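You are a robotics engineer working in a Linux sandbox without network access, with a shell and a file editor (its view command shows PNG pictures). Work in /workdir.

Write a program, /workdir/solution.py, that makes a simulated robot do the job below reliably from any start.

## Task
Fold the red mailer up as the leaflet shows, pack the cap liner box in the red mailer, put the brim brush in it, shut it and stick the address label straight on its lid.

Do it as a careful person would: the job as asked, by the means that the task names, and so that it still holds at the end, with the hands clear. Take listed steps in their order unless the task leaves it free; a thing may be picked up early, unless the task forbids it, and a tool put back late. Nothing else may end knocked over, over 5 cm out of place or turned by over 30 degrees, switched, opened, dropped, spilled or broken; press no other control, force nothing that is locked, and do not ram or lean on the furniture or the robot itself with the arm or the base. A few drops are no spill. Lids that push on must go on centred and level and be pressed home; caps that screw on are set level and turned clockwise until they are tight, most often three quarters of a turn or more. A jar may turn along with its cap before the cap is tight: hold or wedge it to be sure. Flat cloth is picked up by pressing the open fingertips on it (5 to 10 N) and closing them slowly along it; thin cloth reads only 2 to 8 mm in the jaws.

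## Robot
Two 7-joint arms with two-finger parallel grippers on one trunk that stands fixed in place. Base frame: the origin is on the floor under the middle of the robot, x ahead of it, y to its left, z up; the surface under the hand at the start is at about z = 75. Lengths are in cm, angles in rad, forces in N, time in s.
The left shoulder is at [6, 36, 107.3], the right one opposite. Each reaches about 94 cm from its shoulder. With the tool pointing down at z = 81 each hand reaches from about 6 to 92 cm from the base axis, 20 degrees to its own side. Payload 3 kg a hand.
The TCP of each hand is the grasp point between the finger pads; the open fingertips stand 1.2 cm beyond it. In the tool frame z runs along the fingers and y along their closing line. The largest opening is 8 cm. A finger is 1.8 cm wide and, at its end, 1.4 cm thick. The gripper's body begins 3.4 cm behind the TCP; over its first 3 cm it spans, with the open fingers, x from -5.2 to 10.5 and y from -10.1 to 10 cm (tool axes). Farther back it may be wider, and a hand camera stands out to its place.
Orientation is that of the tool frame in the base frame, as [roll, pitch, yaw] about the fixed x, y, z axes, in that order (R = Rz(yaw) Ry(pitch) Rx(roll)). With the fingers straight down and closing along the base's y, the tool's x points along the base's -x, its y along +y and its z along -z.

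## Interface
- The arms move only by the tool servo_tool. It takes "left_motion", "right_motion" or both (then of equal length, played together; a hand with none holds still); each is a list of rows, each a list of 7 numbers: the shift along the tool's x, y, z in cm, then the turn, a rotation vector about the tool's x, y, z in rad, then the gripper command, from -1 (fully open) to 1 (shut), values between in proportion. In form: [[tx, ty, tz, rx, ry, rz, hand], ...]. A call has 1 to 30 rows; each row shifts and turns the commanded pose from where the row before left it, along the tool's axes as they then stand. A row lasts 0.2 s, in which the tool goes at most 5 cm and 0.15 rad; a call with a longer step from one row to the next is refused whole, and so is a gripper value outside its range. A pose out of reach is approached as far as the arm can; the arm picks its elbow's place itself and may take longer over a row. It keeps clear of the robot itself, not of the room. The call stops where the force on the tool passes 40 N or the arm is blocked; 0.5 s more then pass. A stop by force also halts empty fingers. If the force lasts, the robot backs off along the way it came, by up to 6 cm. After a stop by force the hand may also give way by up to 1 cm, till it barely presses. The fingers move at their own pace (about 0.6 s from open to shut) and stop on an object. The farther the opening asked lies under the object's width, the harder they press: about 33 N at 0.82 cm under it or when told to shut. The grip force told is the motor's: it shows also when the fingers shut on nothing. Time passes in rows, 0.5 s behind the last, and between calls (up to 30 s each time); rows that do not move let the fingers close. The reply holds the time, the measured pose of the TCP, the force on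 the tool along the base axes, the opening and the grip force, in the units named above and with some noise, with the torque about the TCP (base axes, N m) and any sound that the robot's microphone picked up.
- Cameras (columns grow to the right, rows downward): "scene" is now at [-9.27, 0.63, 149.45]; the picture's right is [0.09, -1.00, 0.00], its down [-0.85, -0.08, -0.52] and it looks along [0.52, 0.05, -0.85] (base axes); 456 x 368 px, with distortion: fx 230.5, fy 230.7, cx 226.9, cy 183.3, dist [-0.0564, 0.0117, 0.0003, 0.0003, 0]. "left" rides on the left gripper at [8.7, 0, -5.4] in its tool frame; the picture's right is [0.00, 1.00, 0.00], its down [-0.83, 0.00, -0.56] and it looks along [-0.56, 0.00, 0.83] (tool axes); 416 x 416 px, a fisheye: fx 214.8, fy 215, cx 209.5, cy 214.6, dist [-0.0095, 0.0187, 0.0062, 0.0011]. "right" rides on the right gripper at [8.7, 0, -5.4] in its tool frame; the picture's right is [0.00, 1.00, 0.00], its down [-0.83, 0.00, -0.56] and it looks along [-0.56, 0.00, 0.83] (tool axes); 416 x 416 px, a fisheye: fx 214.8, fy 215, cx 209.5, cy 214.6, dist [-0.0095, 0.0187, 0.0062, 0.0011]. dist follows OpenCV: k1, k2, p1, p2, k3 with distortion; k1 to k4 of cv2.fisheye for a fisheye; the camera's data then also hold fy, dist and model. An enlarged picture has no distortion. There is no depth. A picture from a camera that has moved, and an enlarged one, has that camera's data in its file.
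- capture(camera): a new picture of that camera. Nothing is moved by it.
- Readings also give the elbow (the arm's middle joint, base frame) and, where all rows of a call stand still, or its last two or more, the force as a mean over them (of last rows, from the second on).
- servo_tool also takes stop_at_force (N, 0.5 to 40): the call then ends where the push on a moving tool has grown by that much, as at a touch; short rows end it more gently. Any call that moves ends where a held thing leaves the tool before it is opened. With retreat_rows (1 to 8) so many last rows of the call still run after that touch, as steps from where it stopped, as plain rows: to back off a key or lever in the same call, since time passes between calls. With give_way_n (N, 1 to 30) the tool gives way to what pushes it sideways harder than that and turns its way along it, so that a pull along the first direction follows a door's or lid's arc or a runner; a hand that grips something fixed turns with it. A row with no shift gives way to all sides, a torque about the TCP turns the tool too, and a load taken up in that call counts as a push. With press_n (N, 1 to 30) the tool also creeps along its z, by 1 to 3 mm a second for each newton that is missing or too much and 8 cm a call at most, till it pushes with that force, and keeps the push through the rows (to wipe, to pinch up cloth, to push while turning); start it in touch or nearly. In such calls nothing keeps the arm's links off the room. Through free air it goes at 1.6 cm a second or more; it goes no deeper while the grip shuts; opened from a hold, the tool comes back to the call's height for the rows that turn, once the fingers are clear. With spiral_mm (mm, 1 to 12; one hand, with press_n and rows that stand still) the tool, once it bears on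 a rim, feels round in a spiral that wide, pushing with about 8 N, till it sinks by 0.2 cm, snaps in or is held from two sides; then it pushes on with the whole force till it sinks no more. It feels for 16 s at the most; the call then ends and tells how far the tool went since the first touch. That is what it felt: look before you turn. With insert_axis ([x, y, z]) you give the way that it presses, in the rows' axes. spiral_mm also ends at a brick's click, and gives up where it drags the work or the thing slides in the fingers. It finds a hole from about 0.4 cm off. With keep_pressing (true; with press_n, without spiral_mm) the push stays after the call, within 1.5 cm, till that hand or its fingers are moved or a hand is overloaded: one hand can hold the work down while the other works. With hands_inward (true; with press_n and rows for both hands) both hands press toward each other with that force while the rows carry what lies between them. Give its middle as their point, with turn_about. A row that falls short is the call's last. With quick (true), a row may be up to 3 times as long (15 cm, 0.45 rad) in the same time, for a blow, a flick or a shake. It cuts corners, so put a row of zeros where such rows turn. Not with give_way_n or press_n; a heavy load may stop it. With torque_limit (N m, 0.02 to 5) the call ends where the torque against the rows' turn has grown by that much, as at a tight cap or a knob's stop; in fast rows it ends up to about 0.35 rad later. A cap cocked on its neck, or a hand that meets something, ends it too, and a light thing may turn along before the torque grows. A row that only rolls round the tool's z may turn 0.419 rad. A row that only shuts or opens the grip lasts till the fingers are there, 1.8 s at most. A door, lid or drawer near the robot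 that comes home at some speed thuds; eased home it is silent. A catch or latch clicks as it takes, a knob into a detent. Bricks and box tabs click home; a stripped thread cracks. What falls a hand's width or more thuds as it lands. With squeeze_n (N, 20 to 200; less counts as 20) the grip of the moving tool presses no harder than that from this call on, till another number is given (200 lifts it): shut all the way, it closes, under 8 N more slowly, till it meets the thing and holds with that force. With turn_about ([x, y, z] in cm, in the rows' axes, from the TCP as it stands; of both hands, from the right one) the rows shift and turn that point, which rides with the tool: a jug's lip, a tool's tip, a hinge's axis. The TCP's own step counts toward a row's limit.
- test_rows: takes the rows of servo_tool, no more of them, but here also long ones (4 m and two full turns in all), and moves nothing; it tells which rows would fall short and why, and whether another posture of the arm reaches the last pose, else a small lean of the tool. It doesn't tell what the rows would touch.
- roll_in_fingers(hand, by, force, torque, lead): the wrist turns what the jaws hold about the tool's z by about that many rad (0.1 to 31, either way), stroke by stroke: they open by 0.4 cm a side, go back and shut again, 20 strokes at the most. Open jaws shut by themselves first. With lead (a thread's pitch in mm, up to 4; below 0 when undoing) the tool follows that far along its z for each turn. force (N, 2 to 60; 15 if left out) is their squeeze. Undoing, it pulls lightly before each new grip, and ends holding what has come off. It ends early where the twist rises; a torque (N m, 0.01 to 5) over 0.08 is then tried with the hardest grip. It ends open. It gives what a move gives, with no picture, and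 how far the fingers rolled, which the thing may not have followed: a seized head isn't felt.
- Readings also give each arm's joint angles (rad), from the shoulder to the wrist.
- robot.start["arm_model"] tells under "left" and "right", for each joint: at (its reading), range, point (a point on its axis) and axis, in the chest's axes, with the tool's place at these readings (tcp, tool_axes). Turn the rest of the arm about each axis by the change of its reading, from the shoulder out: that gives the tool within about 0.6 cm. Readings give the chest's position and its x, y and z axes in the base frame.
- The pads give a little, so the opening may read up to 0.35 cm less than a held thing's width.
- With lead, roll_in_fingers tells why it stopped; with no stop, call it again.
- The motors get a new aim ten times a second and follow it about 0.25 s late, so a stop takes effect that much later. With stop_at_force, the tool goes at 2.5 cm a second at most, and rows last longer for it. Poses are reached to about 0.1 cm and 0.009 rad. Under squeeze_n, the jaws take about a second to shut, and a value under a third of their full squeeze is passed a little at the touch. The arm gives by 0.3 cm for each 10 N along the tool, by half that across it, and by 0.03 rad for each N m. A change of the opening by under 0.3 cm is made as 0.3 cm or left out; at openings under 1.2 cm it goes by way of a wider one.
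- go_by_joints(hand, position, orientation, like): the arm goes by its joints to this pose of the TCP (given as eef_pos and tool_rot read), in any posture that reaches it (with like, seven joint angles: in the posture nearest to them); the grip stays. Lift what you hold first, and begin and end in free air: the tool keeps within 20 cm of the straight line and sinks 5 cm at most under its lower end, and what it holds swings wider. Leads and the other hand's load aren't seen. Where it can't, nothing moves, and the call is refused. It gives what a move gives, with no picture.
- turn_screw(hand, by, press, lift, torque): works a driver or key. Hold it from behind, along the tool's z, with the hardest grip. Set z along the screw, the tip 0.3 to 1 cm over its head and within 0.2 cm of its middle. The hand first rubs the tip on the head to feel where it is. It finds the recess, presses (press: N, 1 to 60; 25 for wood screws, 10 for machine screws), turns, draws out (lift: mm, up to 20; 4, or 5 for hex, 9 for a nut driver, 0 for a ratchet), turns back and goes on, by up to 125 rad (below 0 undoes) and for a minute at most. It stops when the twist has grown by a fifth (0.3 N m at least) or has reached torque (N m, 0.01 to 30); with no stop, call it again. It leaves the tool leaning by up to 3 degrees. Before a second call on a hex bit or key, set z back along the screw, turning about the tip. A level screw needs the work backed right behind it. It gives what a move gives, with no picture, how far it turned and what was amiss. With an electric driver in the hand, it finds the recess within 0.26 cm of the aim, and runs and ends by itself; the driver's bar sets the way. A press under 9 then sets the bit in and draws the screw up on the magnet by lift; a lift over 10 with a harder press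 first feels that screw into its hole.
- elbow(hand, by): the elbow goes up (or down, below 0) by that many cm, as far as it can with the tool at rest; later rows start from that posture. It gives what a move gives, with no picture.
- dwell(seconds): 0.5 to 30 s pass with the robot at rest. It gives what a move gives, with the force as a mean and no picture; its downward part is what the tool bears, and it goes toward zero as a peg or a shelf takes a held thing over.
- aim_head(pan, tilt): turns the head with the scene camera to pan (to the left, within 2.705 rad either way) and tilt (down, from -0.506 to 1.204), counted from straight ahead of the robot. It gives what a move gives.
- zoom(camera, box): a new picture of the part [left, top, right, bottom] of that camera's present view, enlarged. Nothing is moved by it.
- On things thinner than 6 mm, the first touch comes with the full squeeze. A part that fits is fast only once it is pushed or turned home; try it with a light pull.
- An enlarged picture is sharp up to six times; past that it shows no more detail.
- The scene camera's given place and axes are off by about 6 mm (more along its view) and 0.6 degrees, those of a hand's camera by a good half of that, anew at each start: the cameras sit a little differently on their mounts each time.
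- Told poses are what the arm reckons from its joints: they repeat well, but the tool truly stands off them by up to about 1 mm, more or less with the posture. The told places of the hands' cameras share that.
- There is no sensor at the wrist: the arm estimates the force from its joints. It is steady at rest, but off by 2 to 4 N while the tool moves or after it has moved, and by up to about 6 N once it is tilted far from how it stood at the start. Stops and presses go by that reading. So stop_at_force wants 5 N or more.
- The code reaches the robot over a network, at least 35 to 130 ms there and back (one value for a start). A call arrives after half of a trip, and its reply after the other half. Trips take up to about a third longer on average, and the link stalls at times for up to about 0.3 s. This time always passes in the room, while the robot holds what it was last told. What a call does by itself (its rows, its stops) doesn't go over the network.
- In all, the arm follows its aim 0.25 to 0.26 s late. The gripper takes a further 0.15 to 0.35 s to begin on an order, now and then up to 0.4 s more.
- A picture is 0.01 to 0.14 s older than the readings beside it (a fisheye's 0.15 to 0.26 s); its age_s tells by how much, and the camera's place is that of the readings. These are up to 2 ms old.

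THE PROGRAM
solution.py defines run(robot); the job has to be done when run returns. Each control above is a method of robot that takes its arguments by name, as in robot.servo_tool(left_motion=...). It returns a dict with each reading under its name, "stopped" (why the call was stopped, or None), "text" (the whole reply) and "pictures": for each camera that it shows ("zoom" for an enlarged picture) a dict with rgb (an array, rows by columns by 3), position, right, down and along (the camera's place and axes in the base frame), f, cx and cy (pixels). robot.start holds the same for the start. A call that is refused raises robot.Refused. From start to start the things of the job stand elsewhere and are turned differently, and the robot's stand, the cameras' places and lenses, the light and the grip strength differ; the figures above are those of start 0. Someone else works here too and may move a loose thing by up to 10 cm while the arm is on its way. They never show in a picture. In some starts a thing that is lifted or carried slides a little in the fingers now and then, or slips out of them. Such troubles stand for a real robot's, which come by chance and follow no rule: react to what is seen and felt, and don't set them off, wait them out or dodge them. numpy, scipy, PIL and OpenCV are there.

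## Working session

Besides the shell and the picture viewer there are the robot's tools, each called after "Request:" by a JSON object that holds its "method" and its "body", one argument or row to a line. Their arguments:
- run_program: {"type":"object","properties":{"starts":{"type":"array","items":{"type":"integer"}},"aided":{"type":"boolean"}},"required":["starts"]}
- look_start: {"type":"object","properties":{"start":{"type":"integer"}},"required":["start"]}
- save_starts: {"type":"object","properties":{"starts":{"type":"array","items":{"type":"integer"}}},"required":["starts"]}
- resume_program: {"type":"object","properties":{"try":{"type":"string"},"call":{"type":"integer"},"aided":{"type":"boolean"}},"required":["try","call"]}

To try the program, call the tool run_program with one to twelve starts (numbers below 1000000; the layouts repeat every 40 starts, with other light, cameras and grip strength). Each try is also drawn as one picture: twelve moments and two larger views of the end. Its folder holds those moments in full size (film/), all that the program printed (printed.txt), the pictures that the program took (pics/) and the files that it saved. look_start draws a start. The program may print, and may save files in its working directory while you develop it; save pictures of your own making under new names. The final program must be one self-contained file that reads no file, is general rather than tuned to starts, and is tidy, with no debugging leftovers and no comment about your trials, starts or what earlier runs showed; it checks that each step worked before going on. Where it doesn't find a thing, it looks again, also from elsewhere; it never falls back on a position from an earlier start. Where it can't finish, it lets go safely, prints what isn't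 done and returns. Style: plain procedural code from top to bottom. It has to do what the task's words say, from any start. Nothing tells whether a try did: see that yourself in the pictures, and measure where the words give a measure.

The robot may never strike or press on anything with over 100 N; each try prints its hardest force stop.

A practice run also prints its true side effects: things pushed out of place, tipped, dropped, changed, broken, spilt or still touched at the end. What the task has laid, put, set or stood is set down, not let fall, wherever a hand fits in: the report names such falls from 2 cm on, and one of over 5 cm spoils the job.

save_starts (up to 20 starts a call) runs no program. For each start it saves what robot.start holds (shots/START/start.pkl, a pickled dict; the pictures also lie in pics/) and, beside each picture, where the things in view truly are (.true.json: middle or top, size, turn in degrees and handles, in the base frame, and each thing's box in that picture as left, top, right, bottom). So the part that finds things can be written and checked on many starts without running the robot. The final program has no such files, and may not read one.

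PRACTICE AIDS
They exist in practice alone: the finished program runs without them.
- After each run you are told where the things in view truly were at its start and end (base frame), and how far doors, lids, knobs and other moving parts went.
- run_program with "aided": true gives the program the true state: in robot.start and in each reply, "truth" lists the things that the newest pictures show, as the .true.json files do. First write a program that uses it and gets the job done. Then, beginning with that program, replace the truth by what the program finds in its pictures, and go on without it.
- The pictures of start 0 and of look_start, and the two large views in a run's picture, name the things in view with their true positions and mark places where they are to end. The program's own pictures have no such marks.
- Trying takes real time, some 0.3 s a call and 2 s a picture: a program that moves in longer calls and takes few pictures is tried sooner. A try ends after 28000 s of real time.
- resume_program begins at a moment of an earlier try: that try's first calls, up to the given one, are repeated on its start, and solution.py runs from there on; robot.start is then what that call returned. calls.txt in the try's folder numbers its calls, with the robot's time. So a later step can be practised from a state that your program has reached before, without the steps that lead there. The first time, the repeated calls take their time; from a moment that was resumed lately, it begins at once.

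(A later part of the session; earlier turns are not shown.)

Request:
{"method": "run_program", "body": {
  "starts": [86,101,93,76,73,42,68,51],
  "aided": true
}}

```text
start 86: the program ran to its end; ended at 733 s after 468 calls; force stops 0; side effects: none; picture: runs/085_start86/film.png
truly, at the start (base frame, cm): red mailer middle [59.9, 22.1, 75.1], turned -124.0 degrees; cap liner box middle [69.7, -11.5, 76.6], turned 85.0 degrees; red mailer inside top [60.2, 21.9, 75.3], turned -124.0 degrees; brim brush middle [77.2, -12.1, 76.7], turned 85.0 degrees; address label middle [58.7, -10.7, 83.3], turned 85.0 degrees; label feeder middle [54.7, -10.4, 79.5], turned 85.0 degrees; red mailer front wall middle [53.3, 26.5, 75.1], turned to 0.0 degrees (shut 90.0, open 0.0); red mailer left front ear middle [59.1, 34.9, 75.1], turned to -0.0 degrees (shut 90.0, open 0.0); red mailer left outer wall middle [66.3, 31.6, 75.1], turned to -0.0 degrees (shut 90.0, open 0.0); red mailer right front ear middle [47.8, 18.1, 75.1], turned to -0.0 degrees (shut 90.0, open 0.0); red mailer back wall middle [66.5, 17.7, 75.1], turned to -0.0 degrees (shut 90.0, open 0.0); red mailer right outer wall middle [53.5, 12.6, 75.1], turned to -0.0 degrees (shut 90.0, open 0.0); red mailer left wall top middle [68.1, 34.4, 75.1], turned to -0.0 degrees (shut 90.0, open 0.0); parcel board middle [64.3, -11.1, 75.4], turned 85.0 degrees; red mailer left back ear middle [72.0, 26.2, 75.1], turned to 0.0 degrees (shut 90.0, open 0.0); red mailer right wall top middle [51.6, 9.8, 75.1], turned to -0.0 degrees (shut 90.0, open 0.0)
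truly, at the end (base frame, cm): address label middle [50.3, 26.3, 81.2], turned -106.0 degrees; red mailer right wall top middle [48.8, 21.0, 81.2], turned to 94.7 degrees (shut 90.0, open 0.0); red mailer left wall top middle [53.5, 36.3, 81.3], turned to 88.5 degrees (shut 90.0, open 0.0); red mailer right outer wall middle [48.7, 20.7, 78.2], turned to 89.6 degrees (shut 90.0, open 0.0); red mailer right lid wing middle [49.2, 21.8, 78.8], turned to 92.0 degrees (shut 90.0, open 0.0); red mailer right inner wall middle [48.9, 21.4, 78.2], turned to 84.6 degrees (shut 90.0, open 0.0); red mailer left outer wall middle [53.6, 36.7, 78.2], turned to 89.5 degrees (shut 90.0, open 0.0); red mailer left inner wall middle [53.4, 36.0, 78.3], turned to 90.8 degrees (shut 90.0, open 0.0); red mailer lid middle [51.2, 28.7, 81.0], turned to 91.5 degrees (shut 90.0, open 0.0); red mailer front wall middle [46.4, 30.1, 78.2], turned to 89.2 degrees (shut 90.0, open 0.0); red mailer tuck flap middle [46.7, 30.0, 78.1], turned to 88.1 degrees (shut 90.0, open 0.0); red mailer back wall middle [55.8, 27.2, 78.2], turned to 91.3 degrees (shut 90.0, open 0.0); label feeder middle [54.8, -10.4, 79.5], turned 85.0 degrees; box lid middle [76.3, 61.1, 85.0], turned -90.0 degrees; baseball cap middle [77.3, 61.6, 79.9], its own corners [[62.5, 68.4, 76.5], [63.2, 53.5, 76.2], [84.3, 53.9, 76.5], [90.2, 70.6, 81.3]], 69% lying open; baseball cap middle [79.4, 60.6, 82.4], its own corners [[66.7, 68.8, 78.8], [66.4, 54.5, 77.7], [87.3, 53.0, 81.0], [87.2, 66.6, 83.2]], 71% lying open
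truly, parts that move: red mailer front wall turns from 90 (shut) to 0 (open) degrees: 0 at the start, -0.1 to 146.9 on the way, 89.2 at the end; red mailer left front ear turns from 90 (shut) to 0 (open) degrees: -0 at the start, -24 to 150.1 on the way, 89.4 at the end; red mailer left outer wall turns from 90 (shut) to 0 (open) degrees: -0 at the start, -0.7 to 90.4 on the way, 89.5 at the end; red mailer right front ear turns from 90 (shut) to 0 (open) degrees: -0 at the start, -24 to 151.2 on the way, 89.4 at the end; red mailer back wall turns from 90 (shut) to 0 (open) degrees: -0 at the start, -0 to 153.4 on the way, 91.3 at the end; red mailer right outer wall turns from 90 (shut) to 0 (open) degrees: -0 at the start, -0.4 to 90.4 on the way, 89.6 at the end; red mailer left wall top turns from 90 (shut) to 0 (open) degrees: -0 at the start, -0 to 94.6 on the way, 88.5 at the end; red mailer left back ear turns from 90 (shut) to 0 (open) degrees: 0 at the start, -44.7 to 145.4 on the way, 89.4 at the end
Setback in trying to roll the right wall over its ears: a hand could not go its way.
The right hand is held up: a hand could not go its way.
The right hand is held up: a hand could not go its way.
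The mailer is folded, packed, shut and labelled.

start 101: the program ran to its end; ended at 735 s after 453 calls; force stops 0; side effects: none; picture: runs/085_start101/film.png
truly, at the start (base frame, cm): red mailer middle [66.3, 10.9, 75.1], turned -62.0 degrees; cap liner box middle [69.9, -20.3, 76.6], turned -101.0 degrees; red mailer inside top [66.6, 11.1, 75.3], turned -62.0 degrees; brim brush middle [62.5, -18.9, 76.7], turned -101.0 degrees; address label middle [80.8, -22.3, 83.3], turned -101.0 degrees; red mailer left front ear middle [54.6, 16.2, 75.1], turned to -0.0 degrees (shut 90.0, open 0.0); red mailer front wall middle [59.3, 7.2, 75.1], turned to 0.0 degrees (shut 90.0, open 0.0); red mailer left outer wall middle [60.9, 21.0, 75.1], turned to -0.0 degrees (shut 90.0, open 0.0); red mailer left wall top middle [59.3, 24.0, 75.1], turned to -0.0 degrees (shut 90.0, open 0.0); red mailer left inner wall middle [57.7, 26.9, 75.1], turned to -0.0 degrees (shut 90.0, open 0.0); red mailer right front ear middle [64.2, -1.7, 75.1], turned to -0.0 degrees (shut 90.0, open 0.0); red mailer left back ear middle [68.4, 23.5, 75.1], turned to 0.0 degrees (shut 90.0, open 0.0); parcel board middle [75.3, -21.3, 75.4], turned -101.0 degrees; red mailer back wall middle [73.3, 14.7, 75.1], turned to -0.0 degrees (shut 90.0, open 0.0); label feeder middle [84.7, -23.0, 79.5], turned -101.0 degrees; red mailer right outer wall middle [71.6, 0.9, 75.1], turned to -0.0 degrees (shut 90.0, open 0.0)
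truly, at the end (base frame, cm): red mailer middle [62.9, 19.2, 75.1], turned -79.0 degrees; address label middle [63.6, 16.7, 81.2], turned -79.0 degrees; red mailer left wall top middle [61.4, 27.1, 81.3], turned to 90.3 degrees (shut 90.0, open 0.0); red mailer right wall top middle [64.3, 11.3, 81.2], turned to 94.7 degrees (shut 90.0, open 0.0); red mailer left outer wall middle [61.3, 27.4, 78.2], turned to 89.5 degrees (shut 90.0, open 0.0); red mailer right outer wall middle [64.4, 11.0, 78.2], turned to 89.6 degrees (shut 90.0, open 0.0); red mailer left lid wing middle [61.7, 26.3, 78.8], turned to 90.8 degrees (shut 90.0, open 0.0); red mailer left inner wall middle [61.5, 26.7, 78.3], turned to 89.0 degrees (shut 90.0, open 0.0); red mailer right inner wall middle [64.3, 11.7, 78.2], turned to 84.6 degrees (shut 90.0, open 0.0); red mailer lid middle [62.9, 19.2, 81.0], turned to 91.5 degrees (shut 90.0, open 0.0); red mailer front wall middle [58.0, 18.3, 78.2], turned to 89.2 degrees (shut 90.0, open 0.0); red mailer tuck flap middle [58.3, 18.3, 78.1], turned to 88.1 degrees (shut 90.0, open 0.0); red mailer back wall middle [67.6, 20.1, 78.2], turned to 91.3 degrees (shut 90.0, open 0.0); parcel board middle [75.3, -21.3, 75.4], turned -101.0 degrees; label feeder middle [84.8, -23.0, 79.5], turned -101.0 degrees; box lid middle [91.3, 50.8, 85.0], turned -88.0 degrees
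truly, parts that move: red mailer left front ear turns from 90 (shut) to 0 (open) degrees: -0 at the start, -22.9 to 151.1 on the way, 89.4 at the end; red mailer front wall turns from 90 (shut) to 0 (open) degrees: 0 at the start, 0 to 146.6 on the way, 89.2 at the end; red mailer left outer wall turns from 90 (shut) to 0 (open) degrees: -0 at the start, -0 to 90.5 on the way, 89.5 at the end; red mailer left wall top turns from 90 (shut) to 0 (open) degrees: -0 at the start, -0.1 to 97 on the way, 90.3 at the end; red mailer left inner wall turns from 90 (shut) to 0 (open) degrees: -0 at the start, -0.1 to 109.9 on the way, 89 at the end; red mailer right front ear turns from 90 (shut) to 0 (open) degrees: -0 at the start, -22.9 to 150.9 on the way, 89.4 at the end; red mailer left back ear turns from 90 (shut) to 0 (open) degrees: 0 at the start, -39.5 to 148.1 on the way, 89.4 at the end; red mailer back wall turns from 90 (shut) to 0 (open) degrees: -0 at the start, -0.3 to 151.9 on the way, 91.3 at the end
Setback in trying to shut the mailer: a hand could not go its way.
The left hand is held up: a hand could not go its way.
The left hand is held up: a hand could not go its way.
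The mailer is folded, packed, shut and labelled.

start 93: the program ran to its end; ended at 683 s after 423 calls; force stops 0; side effects: none; picture: runs/085_start93/film.png
truly, at the start (base frame, cm): red mailer middle [55.5, 21.4, 75.1], turned -93.0 degrees; cap liner box middle [57.3, -14.8, 76.6], turned 179.0 degrees; red mailer inside top [55.9, 21.4, 75.3], turned -93.0 degrees; brim brush middle [57.4, -7.3, 76.7], turned 179.0 degrees; address label middle [57.2, -25.9, 83.3], turned 179.0 degrees; label feeder middle [57.1, -29.9, 79.5], turned 179.0 degrees; red mailer back wall middle [63.5, 20.9, 75.1], turned to -0.0 degrees (shut 90.0, open 0.0); red mailer left back ear middle [63.9, 31.1, 75.1], turned to 0.0 degrees (shut 90.0, open 0.0); red mailer left outer wall middle [56.1, 32.8, 75.1], turned to -0.0 degrees (shut 90.0, open 0.0); parcel board middle [57.2, -20.3, 75.4], turned 179.0 degrees; red mailer left wall top middle [56.3, 36.1, 75.1], turned to -0.0 degrees (shut 90.0, open 0.0); red mailer lid middle [71.2, 20.5, 75.1], turned to -0.0 degrees (shut 90.0, open 0.0); red mailer left lid wing middle [71.7, 29.9, 75.1], turned to 0.0 degrees (shut 90.0, open 0.0); red mailer front wall middle [47.6, 21.8, 75.1], turned to 0.0 degrees (shut 90.0, open 0.0); red mailer left front ear middle [48.3, 31.9, 75.1], turned to -0.0 degrees (shut 90.0, open 0.0); red mailer right back ear middle [62.7, 10.8, 75.1], turned to 0.0 degrees (shut 90.0, open 0.0)
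truly, at the end (base frame, cm): address label middle [53.1, 19.7, 81.2], turned -90.0 degrees; red mailer left wall top middle [52.7, 30.6, 81.3], turned to 89.8 degrees (shut 90.0, open 0.0); red mailer right wall top middle [53.0, 14.6, 81.2], turned to 94.7 degrees (shut 90.0, open 0.0); red mailer right outer wall middle [53.0, 14.3, 78.2], turned to 89.6 degrees (shut 90.0, open 0.0); red mailer left outer wall middle [52.7, 31.0, 78.2], turned to 89.5 degrees (shut 90.0, open 0.0); red mailer right lid wing middle [53.1, 15.5, 78.8], turned to 91.1 degrees (shut 90.0, open 0.0); red mailer left lid wing middle [52.9, 29.8, 78.8], turned to 91.5 degrees (shut 90.0, open 0.0); red mailer left inner wall middle [52.7, 30.2, 78.3], turned to 89.5 degrees (shut 90.0, open 0.0); red mailer right inner wall middle [53.0, 15.0, 78.2], turned to 84.6 degrees (shut 90.0, open 0.0); red mailer lid middle [52.9, 22.6, 81.0], turned to 91.5 degrees (shut 90.0, open 0.0); red mailer front wall middle [47.9, 22.5, 78.2], turned to 89.2 degrees (shut 90.0, open 0.0); red mailer tuck flap middle [48.2, 22.5, 78.1], turned to 88.1 degrees (shut 90.0, open 0.0); red mailer back wall middle [57.7, 22.7, 78.2], turned to 91.2 degrees (shut 90.0, open 0.0); parcel board middle [57.2, -20.3, 75.4], turned 179.0 degrees; label feeder middle [57.1, -29.9, 79.5], turned 179.0 degrees; box lid middle [81.3, 60.8, 85.0], turned -88.0 degrees
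truly, parts that move: red mailer back wall turns from 90 (shut) to 0 (open) degrees: -0 at the start, -0 to 153.6 on the way, 91.2 at the end; red mailer left back ear turns from 90 (shut) to 0 (open) degrees: 0 at the start, -45.2 to 145.7 on the way, 89.4 at the end; red mailer left outer wall turns from 90 (shut) to 0 (open) degrees: -0 at the start, -0 to 90.4 on the way, 89.5 at the end; red mailer left wall top turns from 90 (shut) to 0 (open) degrees: -0 at the start, -0 to 96.5 on the way, 89.8 at the end; red mailer lid turns from 90 (shut) to 0 (open) degrees: -0 at the start, -75.7 to 91.5 on the way, 91.5 at the end; red mailer left lid wing turns from 90 (shut) to 0 (open) degrees: 0 at the start, 0 to 157.8 on the way, 91.5 at the end; red mailer front wall turns from 90 (shut) to 0 (open) degrees: 0 at the start, 0 to 147 on the way, 89.2 at the end; red mailer left front ear turns from 90 (shut) to 0 (open) degrees: -0 at the start, -24.2 to 151.2 on the way, 89.4 at the end
The mailer is folded, packed, shut and labelled.

start 76: the program ran to its end; ended at 768 s after 488 calls; force stops 1, the hardest at 40 N; side effects: none; picture: runs/085_start76/film.png
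truly, at the start (base frame, cm): red mailer middle [56.3, 17.3, 75.1], turned -58.0 degrees; cap liner box middle [69.4, -17.5, 76.6], turned 90.0 degrees; red mailer inside top [56.6, 17.5, 75.3], turned -58.0 degrees; brim brush middle [76.9, -17.5, 76.7], turned 90.0 degrees; address label middle [58.3, -17.6, 83.3], turned 90.0 degrees; label feeder middle [54.3, -17.6, 79.5], turned 90.0 degrees; red mailer left back ear middle [57.6, 30.0, 75.1], turned to 0.0 degrees (shut 90.0, open 0.0); red mailer left outer wall middle [50.3, 27.0, 75.1], turned to -0.0 degrees (shut 90.0, open 0.0); red mailer back wall middle [63.1, 21.4, 75.1], turned to -0.0 degrees (shut 90.0, open 0.0); red mailer left wall top middle [48.5, 29.9, 75.1], turned to -0.0 degrees (shut 90.0, open 0.0); red mailer left lid wing middle [64.7, 33.5, 75.1], turned to 0.0 degrees (shut 90.0, open 0.0); red mailer left inner wall middle [46.8, 32.7, 75.1], turned to -0.0 degrees (shut 90.0, open 0.0); red mailer lid middle [69.7, 25.5, 75.1], turned to -0.0 degrees (shut 90.0, open 0.0); red mailer left front ear middle [44.3, 21.8, 75.1], turned to -0.0 degrees (shut 90.0, open 0.0); parcel board middle [63.9, -17.6, 75.4], turned 90.0 degrees; red mailer front wall middle [49.5, 13.1, 75.1], turned to 0.0 degrees (shut 90.0, open 0.0)
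truly, at the end (base frame, cm): address label middle [50.9, 18.6, 81.2], turned -108.0 degrees; red mailer right wall top middle [49.1, 13.5, 81.2], turned to 94.8 degrees (shut 90.0, open 0.0); red mailer left wall top middle [54.1, 28.7, 81.3], turned to 90.0 degrees (shut 90.0, open 0.0); red mailer right outer wall middle [49.0, 13.2, 78.2], turned to 89.6 degrees (shut 90.0, open 0.0); red mailer right lid wing middle [49.5, 14.3, 78.8], turned to 91.6 degrees (shut 90.0, open 0.0); red mailer right inner wall middle [49.2, 13.9, 78.2], turned to 84.5 degrees (shut 90.0, open 0.0); red mailer left outer wall middle [54.2, 29.1, 78.2], turned to 89.5 degrees (shut 90.0, open 0.0); red mailer left inner wall middle [54.0, 28.4, 78.3], turned to 89.3 degrees (shut 90.0, open 0.0); red mailer lid middle [51.6, 21.1, 81.0], turned to 91.5 degrees (shut 90.0, open 0.0); red mailer front wall middle [46.9, 22.7, 78.2], turned to 89.2 degrees (shut 90.0, open 0.0); red mailer tuck flap middle [47.2, 22.6, 78.1], turned to 88.1 degrees (shut 90.0, open 0.0); red mailer back wall middle [56.2, 19.6, 78.2], turned to 91.3 degrees (shut 90.0, open 0.0); label feeder middle [54.3, -17.6, 79.5], turned 90.0 degrees; box lid middle [81.3, 55.8, 85.0], turned -88.0 degrees; baseball cap middle [82.2, 56.4, 79.9], its own corners [[67.3, 62.9, 76.5], [68.3, 48.0, 76.3], [89.3, 48.8, 76.5], [95.0, 65.7, 81.2]], 68% lying open; baseball cap middle [81.9, 56.4, 79.6], its own corners [[68.3, 63.6, 75.6], [68.9, 48.2, 75.6], [89.7, 50.3, 76.4], [89.8, 63.8, 76.6]], 70% lying open
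truly, parts that move: red mailer left back ear turns from 90 (shut) to 0 (open) degrees: 0 at the start, -41.9 to 147.7 on the way, 89.4 at the end; red mailer left outer wall turns from 90 (shut) to 0 (open) degrees: -0 at the start, -0.7 to 90.4 on the way, 89.5 at the end; red mailer back wall turns from 90 (shut) to 0 (open) degrees: -0 at the start, -0.1 to 152.6 on the way, 91.3 at the end; red mailer left wall top turns from 90 (shut) to 0 (open) degrees: -0 at the start, -0.1 to 97.6 on the way, 90 at the end; red mailer left lid wing turns from 90 (shut) to 0 (open) degrees: 0 at the start, 0 to 159.2 on the way, 92.4 at the end; red mailer left inner wall turns from 90 (shut) to 0 (open) degrees: -0 at the start, -0.1 to 109.8 on the way, 89.3 at the end; red mailer lid turns from 90 (shut) to 0 (open) degrees: -0 at the start, -76.7 to 91.5 on the way, 91.5 at the end; red mailer left front ear turns from 90 (shut) to 0 (open) degrees: -0 at the start, -21.2 to 150.1 on the way, 89.4 at the end
Setback in trying to put the brim brush in: the brush is not in the fingers.
Setback in trying to put the brim brush in: the brush is not in the fingers.
The mailer is folded, packed, shut and labelled.

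start 73: the program ran to its end; ended at 659 s after 423 calls; force stops 0; side effects: none; picture: runs/085_start73/film.png
truly, at the start (base frame, cm): red mailer middle [63.9, 7.2, 75.1], turned -70.0 degrees; cap liner box middle [68.6, -24.7, 76.6], turned -94.0 degrees; red mailer inside top [64.3, 7.3, 75.3], turned -70.0 degrees; brim brush middle [61.2, -24.3, 76.7], turned -94.0 degrees; address label middle [79.7, -25.5, 83.3], turned -94.0 degrees; red mailer left front ear middle [53.1, 14.0, 75.1], turned to -0.0 degrees (shut 90.0, open 0.0); red mailer left outer wall middle [60.0, 17.9, 75.1], turned to -0.0 degrees (shut 90.0, open 0.0); red mailer left wall top middle [58.8, 21.0, 75.1], turned to -0.0 degrees (shut 90.0, open 0.0); red mailer front wall middle [56.5, 4.4, 75.1], turned to 0.0 degrees (shut 90.0, open 0.0); parcel board middle [74.1, -25.1, 75.4], turned -94.0 degrees; red mailer left inner wall middle [57.7, 24.1, 75.1], turned to -0.0 degrees (shut 90.0, open 0.0); red mailer right front ear middle [60.1, -5.0, 75.1], turned to -0.0 degrees (shut 90.0, open 0.0); red mailer right inner wall middle [70.1, -9.8, 75.1], turned to -0.0 degrees (shut 90.0, open 0.0); red mailer left back ear middle [67.8, 19.4, 75.1], turned to 0.0 degrees (shut 90.0, open 0.0); red mailer right wall top middle [69.0, -6.7, 75.1], turned to -0.0 degrees (shut 90.0, open 0.0); red mailer back wall middle [71.4, 9.9, 75.1], turned to -0.0 degrees (shut 90.0, open 0.0)
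truly, at the end (base frame, cm): red mailer middle [58.1, 12.9, 75.1], turned -83.0 degrees; address label middle [58.5, 10.2, 81.2], turned -82.0 degrees; red mailer left wall top middle [57.1, 20.9, 81.3], turned to 89.6 degrees (shut 90.0, open 0.0); red mailer right wall top middle [59.1, 4.9, 81.2], turned to 94.7 degrees (shut 90.0, open 0.0); red mailer left outer wall middle [57.1, 21.2, 78.2], turned to 89.5 degrees (shut 90.0, open 0.0); red mailer right outer wall middle [59.2, 4.6, 78.2], turned to 89.6 degrees (shut 90.0, open 0.0); red mailer left lid wing middle [57.4, 20.1, 78.8], turned to 90.2 degrees (shut 90.0, open 0.0); red mailer right lid wing middle [59.2, 5.8, 78.8], turned to 91.2 degrees (shut 90.0, open 0.0); red mailer left inner wall middle [57.1, 20.5, 78.3], turned to 89.7 degrees (shut 90.0, open 0.0); red mailer right inner wall middle [59.1, 5.3, 78.2], turned to 84.6 degrees (shut 90.0, open 0.0); red mailer lid middle [58.1, 12.9, 81.0], turned to 91.5 degrees (shut 90.0, open 0.0); red mailer front wall middle [53.2, 12.3, 78.2], turned to 89.2 degrees (shut 90.0, open 0.0); red mailer tuck flap middle [53.5, 12.3, 78.1], turned to 88.1 degrees (shut 90.0, open 0.0); red mailer back wall middle [62.9, 13.5, 78.2], turned to 91.2 degrees (shut 90.0, open 0.0); parcel board middle [74.0, -25.1, 75.4], turned -94.0 degrees; label feeder middle [83.6, -25.7, 79.5], turned -94.0 degrees
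truly, parts that move: red mailer left front ear turns from 90 (shut) to 0 (open) degrees: -0 at the start, -22.6 to 150 on the way, 89.4 at the end; red mailer left outer wall turns from 90 (shut) to 0 (open) degrees: -0 at the start, -0 to 90.4 on the way, 89.5 at the end; red mailer left wall top turns from 90 (shut) to 0 (open) degrees: -0 at the start, -0 to 95.6 on the way, 89.6 at the end; red mailer front wall turns from 90 (shut) to 0 (open) degrees: 0 at the start, 0 to 146.4 on the way, 89.2 at the end; red mailer left inner wall turns from 90 (shut) to 0 (open) degrees: -0 at the start, -0 to 109.1 on the way, 89.7 at the end; red mailer right front ear turns from 90 (shut) to 0 (open) degrees: -0 at the start, -22.6 to 154.5 on the way, 89.4 at the end; red mailer right inner wall turns from 90 (shut) to 0 (open) degrees: -0 at the start, -0 to 110.6 on the way, 84.6 at the end; red mailer left back ear turns from 90 (shut) to 0 (open) degrees: 0 at the start, -34.9 to 148.2 on the way, 89.4 at the end
The mailer is folded, packed, shut and labelled.

start 42: the program ran to its end; ended at 800 s after 518 calls; force stops 7, the hardest at 52 N; side effects: none; picture: runs/085_start42/film.png
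truly, at the start (base frame, cm): red mailer middle [63.2, 31.0, 75.1], turned -79.0 degrees; cap liner box middle [62.2, -3.2, 76.6], turned -84.0 degrees; red mailer inside top [63.6, 31.1, 75.3], turned -79.0 degrees; brim brush middle [54.8, -4.0, 76.7], turned -84.0 degrees; address label middle [73.2, -1.9, 83.3], turned -84.0 degrees; red mailer left front ear middle [53.5, 39.4, 75.1], turned to -0.0 degrees (shut 90.0, open 0.0); red mailer front wall middle [55.4, 29.5, 75.1], turned to 0.0 degrees (shut 90.0, open 0.0); red mailer left outer wall middle [60.9, 42.2, 75.1], turned to -0.0 degrees (shut 90.0, open 0.0); red mailer left wall top middle [60.3, 45.5, 75.1], turned to -0.0 degrees (shut 90.0, open 0.0); red mailer left inner wall middle [59.6, 48.7, 75.1], turned to -0.0 degrees (shut 90.0, open 0.0); red mailer right front ear middle [57.5, 19.5, 75.1], turned to -0.0 degrees (shut 90.0, open 0.0); red mailer left back ear middle [68.8, 42.5, 75.1], turned to 0.0 degrees (shut 90.0, open 0.0); red mailer back wall middle [71.0, 32.6, 75.1], turned to -0.0 degrees (shut 90.0, open 0.0); red mailer right outer wall middle [65.4, 19.8, 75.1], turned to -0.0 degrees (shut 90.0, open 0.0); red mailer right wall top middle [66.1, 16.5, 75.1], turned to -0.0 degrees (shut 90.0, open 0.0); red mailer right back ear middle [72.8, 22.6, 75.1], turned to 0.0 degrees (shut 90.0, open 0.0)
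truly, at the end (base frame, cm): address label middle [52.2, 28.5, 81.2], turned -88.0 degrees; red mailer left wall top middle [51.8, 39.2, 81.2], turned to 90.6 degrees (shut 90.0, open 0.0); red mailer right wall top middle [52.2, 23.2, 81.2], turned to 94.7 degrees (shut 90.0, open 0.0); red mailer left outer wall middle [51.8, 39.5, 78.2], turned to 89.5 degrees (shut 90.0, open 0.0); red mailer right outer wall middle [52.2, 22.8, 78.2], turned to 89.6 degrees (shut 90.0, open 0.0); red mailer left lid wing middle [52.0, 38.3, 78.8], turned to 91.1 degrees (shut 90.0, open 0.0); red mailer right lid wing middle [52.4, 24.0, 78.8], turned to 91.5 degrees (shut 90.0, open 0.0); red mailer left inner wall middle [51.8, 38.8, 78.3], turned to 88.7 degrees (shut 90.0, open 0.0); red mailer right inner wall middle [52.2, 23.5, 78.2], turned to 84.6 degrees (shut 90.0, open 0.0); red mailer lid middle [52.0, 31.2, 81.0], turned to 91.5 degrees (shut 90.0, open 0.0); red mailer front wall middle [47.1, 31.1, 78.2], turned to 89.2 degrees (shut 90.0, open 0.0); red mailer tuck flap middle [47.4, 31.1, 78.1], turned to 88.1 degrees (shut 90.0, open 0.0); red mailer back wall middle [56.8, 31.3, 78.2], turned to 91.2 degrees (shut 90.0, open 0.0); parcel board middle [67.7, -2.6, 75.4], turned -84.0 degrees; label feeder middle [77.2, -1.5, 79.5], turned -84.0 degrees; box lid middle [82.5, 67.2, 85.0], turned -87.0 degrees
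truly, parts that move: red mailer left front ear turns from 90 (shut) to 0 (open) degrees: -0 at the start, -24.9 to 152.2 on the way, 89.4 at the end; red mailer front wall turns from 90 (shut) to 0 (open) degrees: 0 at the start, 0 to 147.3 on the way, 89.2 at the end; red mailer left outer wall turns from 90 (shut) to 0 (open) degrees: -0 at the start, -0 to 90.5 on the way, 89.5 at the end; red mailer left wall top turns from 90 (shut) to 0 (open) degrees: -0 at the start, -0 to 95 on the way, 90.6 at the end; red mailer left inner wall turns from 90 (shut) to 0 (open) degrees: -0 at the start, -0 to 108 on the way, 88.7 at the end; red mailer right front ear turns from 90 (shut) to 0 (open) degrees: -0 at the start, -24.9 to 153.5 on the way, 89.4 at the end; red mailer left back ear turns from 90 (shut) to 0 (open) degrees: 0 at the start, -38.9 to 146.3 on the way, 89.4 at the end; red mailer back wall turns from 90 (shut) to 0 (open) degrees: -0 at the start, -0.5 to 151.8 on the way, 91.2 at the end
Setback in trying to stand the front and back walls upright: stopped in row 2 (left hand): the force on the tool passed its limit at 44 N (the readings are from after the stop); the commanded pose is now the measured one.
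Setback in trying to stand the front and back walls upright: stopped in row 2 (left hand): the force on the tool passed its limit at 49 N (the readings are from after the stop); the commanded pose is now the measured one.
Setback in trying to stand the front and back walls upright: stopped in row 2 (left hand): the force on the tool passed its limit at 52 N (the readings are from after the stop); the commanded pose is now the measured one.
The mailer is folded, packed, shut and labelled.

start 68: the program ran to its end; ended at 772 s after 496 calls; force stops 0; side effects: none; picture: runs/085_start68/film.png
truly, at the start (base frame, cm): red mailer middle [44.8, 5.5, 75.1], turned -79.0 degrees; cap liner box middle [50.5, -28.0, 76.6], turned -94.0 degrees; red mailer inside top [45.2, 5.6, 75.3], turned -79.0 degrees; brim brush middle [43.0, -27.4, 76.7], turned -94.0 degrees; address label middle [61.5, -28.8, 83.3], turned -94.0 degrees; label feeder middle [65.5, -29.2, 79.5], turned -94.0 degrees; parcel board middle [56.0, -28.4, 75.4], turned -94.0 degrees; red mailer lid middle [60.2, 8.7, 75.1], turned to -0.0 degrees (shut 90.0, open 0.0); red mailer left lid wing middle [58.3, 17.9, 75.1], turned to 0.0 degrees (shut 90.0, open 0.0); red mailer tuck flap middle [67.5, 10.1, 75.1], turned to -0.0 degrees (shut 90.0, open 0.0); red mailer back wall middle [52.6, 7.1, 75.1], turned to -0.0 degrees (shut 90.0, open 0.0); red mailer left back ear middle [50.4, 17.0, 75.1], turned to 0.0 degrees (shut 90.0, open 0.0); red mailer right lid wing middle [62.1, -0.6, 75.1], turned to 0.0 degrees (shut 90.0, open 0.0); red mailer right inner wall middle [48.4, -12.2, 75.1], turned to -0.0 degrees (shut 90.0, open 0.0); red mailer right back ear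 middle [54.5, -2.8, 75.1], turned to 0.0 degrees (shut 90.0, open 0.0); cap brush middle [65.9, -47.8, 76.6], turned -62.0 degrees
truly, at the end (base frame, cm): red mailer middle [51.0, 7.2, 75.1], turned -90.0 degrees; address label middle [51.1, 4.5, 81.2], turned -90.0 degrees; red mailer left wall top middle [51.0, 15.2, 81.3], turned to 88.1 degrees (shut 90.0, open 0.0); red mailer right wall top middle [51.0, -0.8, 81.2], turned to 94.7 degrees (shut 90.0, open 0.0); red mailer left outer wall middle [51.0, 15.5, 78.2], turned to 89.5 degrees (shut 90.0, open 0.0); red mailer right outer wall middle [51.0, -1.2, 78.2], turned to 89.6 degrees (shut 90.0, open 0.0); red mailer right lid wing middle [51.2, 0.0, 78.8], turned to 90.7 degrees (shut 90.0, open 0.0); red mailer left inner wall middle [51.0, 14.8, 78.3], turned to 91.3 degrees (shut 90.0, open 0.0); red mailer right inner wall middle [51.0, -0.5, 78.2], turned to 84.6 degrees (shut 90.0, open 0.0); red mailer lid middle [51.0, 7.2, 81.0], turned to 91.5 degrees (shut 90.0, open 0.0); red mailer front wall middle [46.1, 7.2, 78.2], turned to 89.2 degrees (shut 90.0, open 0.0); red mailer tuck flap middle [46.4, 7.2, 78.1], turned to 88.1 degrees (shut 90.0, open 0.0); red mailer back wall middle [55.9, 7.2, 78.2], turned to 91.3 degrees (shut 90.0, open 0.0); parcel board middle [55.9, -28.4, 75.4], turned -94.0 degrees; label feeder middle [65.5, -29.2, 79.5], turned -94.0 degrees; box lid middle [71.3, 45.8, 85.0], turned -88.0 degrees
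truly, parts that move: red mailer lid turns from 90 (shut) to 0 (open) degrees: -0 at the start, -77.1 to 91.5 on the way, 91.5 at the end; red mailer left lid wing turns from 90 (shut) to 0 (open) degrees: 0 at the start, 0 to 155.8 on the way, 90.4 at the end; red mailer tuck flap turns from 90 (shut) to 0 (open) degrees: -0 at the start, -1.4 to 117.2 on the way, 88.1 at the end; red mailer back wall turns from 90 (shut) to 0 (open) degrees: -0 at the start, -0 to 153.5 on the way, 91.3 at the end; red mailer left back ear turns from 90 (shut) to 0 (open) degrees: 0 at the start, -45 to 147.7 on the way, 89.4 at the end; red mailer right lid wing turns from 90 (shut) to 0 (open) degrees: 0 at the start, 0 to 156.2 on the way, 90.7 at the end; red mailer right inner wall turns from 90 (shut) to 0 (open) degrees: -0 at the start, -0 to 109.9 on the way, 84.6 at the end; red mailer right back ear turns from 90 (shut) to 0 (open) degrees: 0 at the start, -45 to 138.2 on the way, 89.4 at the end
Setback in trying to roll the left wall over its ears: a hand could not go its way.
Setback in trying to put the brim brush in: a hand could not go its way.
The mailer is folded, packed, shut and labelled.

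start 51: the program ran to its end; ended at 289 s after 211 calls; force stops 0; side effects: none; picture: runs/085_start51/film.png
truly, at the start (base frame, cm): red mailer middle [62.9, 29.5, 75.1], turned -119.0 degrees; cap liner box middle [68.7, -4.0, 76.6], turned -85.0 degrees; red mailer inside top [63.3, 29.3, 75.3], turned -119.0 degrees; brim brush middle [61.3, -4.7, 76.7], turned -85.0 degrees; address label middle [79.7, -3.1, 83.3], turned -85.0 degrees; red mailer front wall middle [56.0, 33.3, 75.1], turned to 0.0 degrees (shut 90.0, open 0.0); parcel board middle [74.2, -3.5, 75.4], turned -85.0 degrees; red mailer right front ear middle [51.2, 24.3, 75.1], turned to -0.0 degrees (shut 90.0, open 0.0); red mailer right inner wall middle [54.2, 13.6, 75.1], turned to -0.0 degrees (shut 90.0, open 0.0); red mailer left front ear middle [61.0, 42.1, 75.1], turned to -0.0 degrees (shut 90.0, open 0.0); red mailer right wall top middle [55.8, 16.5, 75.1], turned to -0.0 degrees (shut 90.0, open 0.0); red mailer right outer wall middle [57.4, 19.5, 75.1], turned to -0.0 degrees (shut 90.0, open 0.0); label feeder middle [83.8, -2.7, 79.5], turned -85.0 degrees; red mailer right back ear middle [64.9, 16.8, 75.1], turned to 0.0 degrees (shut 90.0, open 0.0); red mailer right lid wing middle [72.2, 13.7, 75.1], turned to 0.0 degrees (shut 90.0, open 0.0); red mailer left outer wall middle [68.4, 39.5, 75.1], turned to -0.0 degrees (shut 90.0, open 0.0)
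truly, at the end (base frame, cm): red mailer middle [55.7, 24.8, 76.1], turned -118.0 degrees; cap liner box middle [68.7, -4.0, 76.6], turned -85.0 degrees; red mailer inside top [56.1, 24.6, 76.1], turned -118.0 degrees; brim brush middle [61.3, -4.7, 76.7], turned -85.0 degrees; address label middle [79.7, -3.1, 83.3], turned -85.0 degrees; red mailer left front ear middle [54.5, 37.0, 79.0], turned to 0.9 degrees (shut 90.0, open 0.0); red mailer left inner wall middle [64.4, 40.7, 76.1], turned to 0.2 degrees (shut 90.0, open 0.0); red mailer left wall top middle [62.8, 37.8, 76.1], turned to -0.2 degrees (shut 90.0, open 0.0); cap brush middle [80.9, -27.8, 76.6], turned -62.0 degrees; red mailer left outer wall middle [61.2, 34.8, 76.1], turned to 0.0 degrees (shut 90.0, open 0.0); red mailer front wall middle [49.6, 28.1, 79.0], turned to 33.0 degrees (shut 90.0, open 0.0); lint roller roll middle [82.2, -45.7, 77.6], turned to 0.0 degrees (shut 0.0, open 360.0)
truly, parts that move: red mailer front wall turns from 90 (shut) to 0 (open) degrees: 0 at the start, 0 to 61.6 on the way, 33 at the end; red mailer right front ear turns from 90 (shut) to 0 (open) degrees: -0 at the start, -0 to -0 on the way, -0 at the end; red mailer right inner wall turns from 90 (shut) to 0 (open) degrees: -0 at the start, -0 to -0 on the way, 0 at the end; red mailer left front ear turns from 90 (shut) to 0 (open) degrees: -0 at the start, -0 to 1.4 on the way, 0.9 at the end; red mailer right wall top turns from 90 (shut) to 0 (open) degrees: -0 at the start, -0.1 to -0 on the way, -0.1 at the end; red mailer right outer wall turns from 90 (shut) to 0 (open) degrees: -0 at the start, -0 to 0.7 on the way, 0.1 at the end; red mailer right back ear turns from 90 (shut) to 0 (open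) degrees: 0 at the start, 0 to 0.6 on the way, 0.5 at the end; red mailer right lid wing turns from 90 (shut) to 0 (open) degrees: 0 at the start, 0 to 0.5 on the way, 0.4 at the end
Setback in trying to stand the front and back walls upright: a hand could not go its way.
The right hand is held up: a hand could not go its way.
The right hand is held up: a hand could not go its way.
Setback in trying to stand the front and back walls upright: a hand could not go its way.
The right hand is held up: a hand could not go its way.
The right hand is held up: a hand could not go its way.
Setback in trying to stand the front and back walls upright: a hand could not go its way.
The right hand is held up: a hand could not go its way.
The right hand is held up: a hand could not go its way.
Setback in trying to stand the front and back walls upright: a hand could not go its way.
The right hand is held up: a hand could not go its way.
The right hand is held up: a hand could not go its way.
Setback in trying to stand the front and back walls upright: a hand could not go its way.
The right hand is held up: a hand could not go its way.
The right hand is held up: a hand could not go its way.
Stopped: too many setbacks. Not done: stand the front and back walls upright; fold the right ears in; roll the left wall over its ears; roll the right wall over its ears; fold the lid's wings in; crease the tuck flap; pack the cap liner box; put the brim brush in; shut the mailer; stick the label on.
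```

```bash
cd /workdir; ./sm 085 5 | cut -c1-215
```

```text
== 085_start101 453 734.7 s  looks<.8: 
  !! 366 left hand out of reach, approached as far as the arm can row 10 (row 10: the arm is stretched; short by 1.8 cm and 0.0 rad)
SETBACK #366 a hand could not go its way move:196 < go:203 < shut_lid:1403 < carry_out:1692
  !! 368 left hand out of reach, approached as far as the arm can row 1 (row 1: the arm is stretched; short by 0.8 cm and 0.0 rad)
  !! 371 left hand out of reach, approached as far as the arm can row 1 (row 1: the arm is stretched; short by 1.2 cm and 0.0 rad)
  !! 395 left hand out of reach, approached as far as the arm can row 10 (row 10: the arm is stretched; short by 1.2 cm and 0.0 rad)
  la.84 li.81 br.86 li.78 li.77 Pli0.84 0.16 br.87 br.86 br.82 Pbr0.72 0.71 la.01 la.86 la.81 la.21 la.41  press:3
liner [-0.59,0.62,2.00] 1.0 brush [-0.00,0.51,3.80] -0.0 label [2.59,0.21,6.20] -0.0 F=89 B=91 lid=92 tuck=88 Lw=91 Lf=89 Lb=89 
== 085_start42 518 799.5 s  looks<.8: 
  STOP 26 stopped in row 7 (left hand): the force on the tool passed its limit at 44 N (the readings are from after the 
  STOP 27 stopped in row 2 (left hand): the force on the tool passed its limit at 44 N (the readings are from after the 
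SETBACK #27 stopped in row 2 (left hand): the force on the tool passed its limit at 44 N (the readings move:196 < slide_to_edge:910 < crease_walls:108
  STOP 51 stopped in row 7 (left hand): the force on the tool passed its limit at 41 N (the readings are from after the 
  STOP 52 stopped in row 2 (left hand): the force on the tool passed its limit at 49 N (the readings are from after the 
  la.84 li.85 br.85 li.76 li.79 Pli0.86 0.16 br.85 br.88 br.84 Pbr0.74 0.67   found #475 label q-0.01 la.86 la.82 la.21 la.48  press:3
liner [-0.49,0.51,2.00] 2.0 brush [0.01,0.30,3.80] 1.0 label [2.70,0.15,6.20] 1.0 F=89 B=91 lid=92 tuck=88 Lw=91 Lf=89 Lb=89 
== 085_start51 211 288.9 s  looks<.8: #63 q0.78 #68 q0.74 #106 q0.74 #140 q0.78 #145 q0.72 #178 q0.79 
  !! 50 right hand out of reach, approached as far as the arm can row 11 (row 11: the arm would meet the other arm; short by 1.1 cm and 0.07 rad)
SETBACK #50 a hand could not go its way move:196 < go:203 < swing_base:999 < crease_walls:1093
  !! 54 right hand out of reach, approached as far as the arm can row 4 (row 4: the arm would meet the other arm; short by 1.1 cm and 0.0 rad)
  !! 56 right hand out of reach, approached as far as the arm can row 4 (row 4: the arm would meet the other arm; short by 1.6 cm and 0.0 rad)
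  !! 88 right hand out of reach, approached as far as the arm can row 10 (row 10: the arm would meet the other arm; short by 1.1 cm and 0.07 rad)
  la.84  press:0
liner [19.33,25.00,2.50] 33.0 brush [23.42,18.79,2.60] 33.0 label [13.37,34.29,8.30] 33.0 F=33 B=10 lid=1 tuck=1 Lw=0 Lf=1 Lb=1 Lo=0 
== 085_start68 496 771.8 s  looks<.8: 
  !! 134 right hand out of reach, approached as far as the arm can row 20 (row 20: the arm would meet the other arm; short by 0.5 cm and 0.0 rad)
  !! 194 left hand out of reach, approached as far as the arm can row 4 (row 4: the arm would meet the other arm; short by 1.0 cm and 0.0 rad)
SETBACK #194 a hand could not go its way move:196 < go:203 < nudge_back:1190 < erect_left:1286
  !! 401 right hand out of reach, approached as far as the arm can row 5 (row 5: joint 1 at its end (1 is at the shoulder); short by 2.4 cm and 0.052 
SETBACK #401 a hand could not go its way move:196 < go:203 < travel:217 < overlook:767
  la.85 li.86 br.87 li.66 li.52 Pli0.84 0.15 br.87 br.86 br.82 Pbr0.69 0.66 la.00 la.88 la.82 la.19 la.49  press:3
liner [0.40,0.50,2.00] -1.0 brush [-0.10,0.30,3.80] 0.0 label [2.70,0.10,6.20] 0.0 F=89 B=91 lid=92 tuck=88 Lw=90 Lf=89 Lb=89 
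== 085_start73 423 658.5 s  looks<.8: #228 q0.73 
  la.85 li.85 br.86 li.60 li.52 Pli0.82 0.15 br.87 br.86 br.84 Pbr0.7 0.73   found #381 label q-0.00 la.88 la.82 la.20 la.48  press:3
liner [0.97,0.49,2.00] -1.0 brush [-0.07,0.21,3.80] 0.0 label [2.73,0.07,6.20] 1.0 F=89 B=91 lid=92 tuck=88 Lw=90 Lf=89 Lb=89 
== 085_start76 488 768.2 s  looks<.8: 
  STOP 56 stopped in row 8 (right hand): the force on the tool passed its limit at 40 N (the readings are from after the
SETBACK #335 the brush is not in the fingers pick:1478 < pack:1525 < <lambda>:1675 < carry_out:1692
SETBACK #367 the brush is not in the fingers pick:1478 < pack:1525 < <lambda>:1675 < carry_out:1692
  STOP 408 stopped in row 3 (right hand): the force on the tool changed by as much as was asked; the commanded pose now l
  la.78 li.88 br.89 li.61 li.59 Pli0.83 0.16 br.87 br.84 br.41 br.84 br.82 br.76 br.88 br.83 br.78 Pbr0.67 0.68 la.09 la.86 la.77 la.39 la.54  press:3
liner [0.70,0.75,2.00] 177.0 brush [-0.19,0.25,3.80] -179.0 label [2.59,0.11,6.20] -0.0 F=89 B=91 lid=92 tuck=88 Lw=92 Lf=89 Lb=89 
== 085_start86 468 732.6 s  looks<.8: 
  !! 263 right hand out of reach, approached as far as the arm can row 3 (row 3: joint 5, 6 at its end (1 is at the shoulder); short by 0.3 cm and 0.0
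SETBACK #263 a hand could not go its way move:196 < park:244 < erect_right:1307 < carry_out:1692
  !! 265 right hand out of reach, approached as far as the arm can row 2 (row 2: joint 5, 6 at its end (1 is at the shoulder); short by 0.5 cm and 0.0
  !! 269 right hand out of reach, approached as far as the arm can row 1 (row 1: joint 5, 6 at its end (1 is at the shoulder); short by 2.5 cm and 0.0
  la.79 li.86 br.88 li.58 li.56 Pli0.8 0.15 br.87 br.84 br.78 Pbr0.71 0.63 la.08 la.88 la.83 la.30 la.56  press:3
liner [0.46,0.87,2.00] 177.0 brush [-0.37,0.52,3.80] 180.0 label [2.53,-0.06,6.20] 1.0 F=89 B=91 lid=92 tuck=88 Lw=92 Lf=89 Lb=89 
== 085_start93 423 682.9 s  looks<.8: #226 q0.78 
  la.82 li.83 br.84 li.65 li.63 Pli0.86 0.17 br.84 br.83 br.74 Pbr0.7 0.71 la.04 la.88 la.83 la.30 la.47  press:3
liner [-0.78,0.91,2.00] -176.0 brush [-0.19,0.50,3.80] 180.0 label [2.90,0.15,6.20] -1.0 F=89 B=91 lid=92 tuck=88 Lw=92 Lf=89 Lb=89 
14:26:20
```

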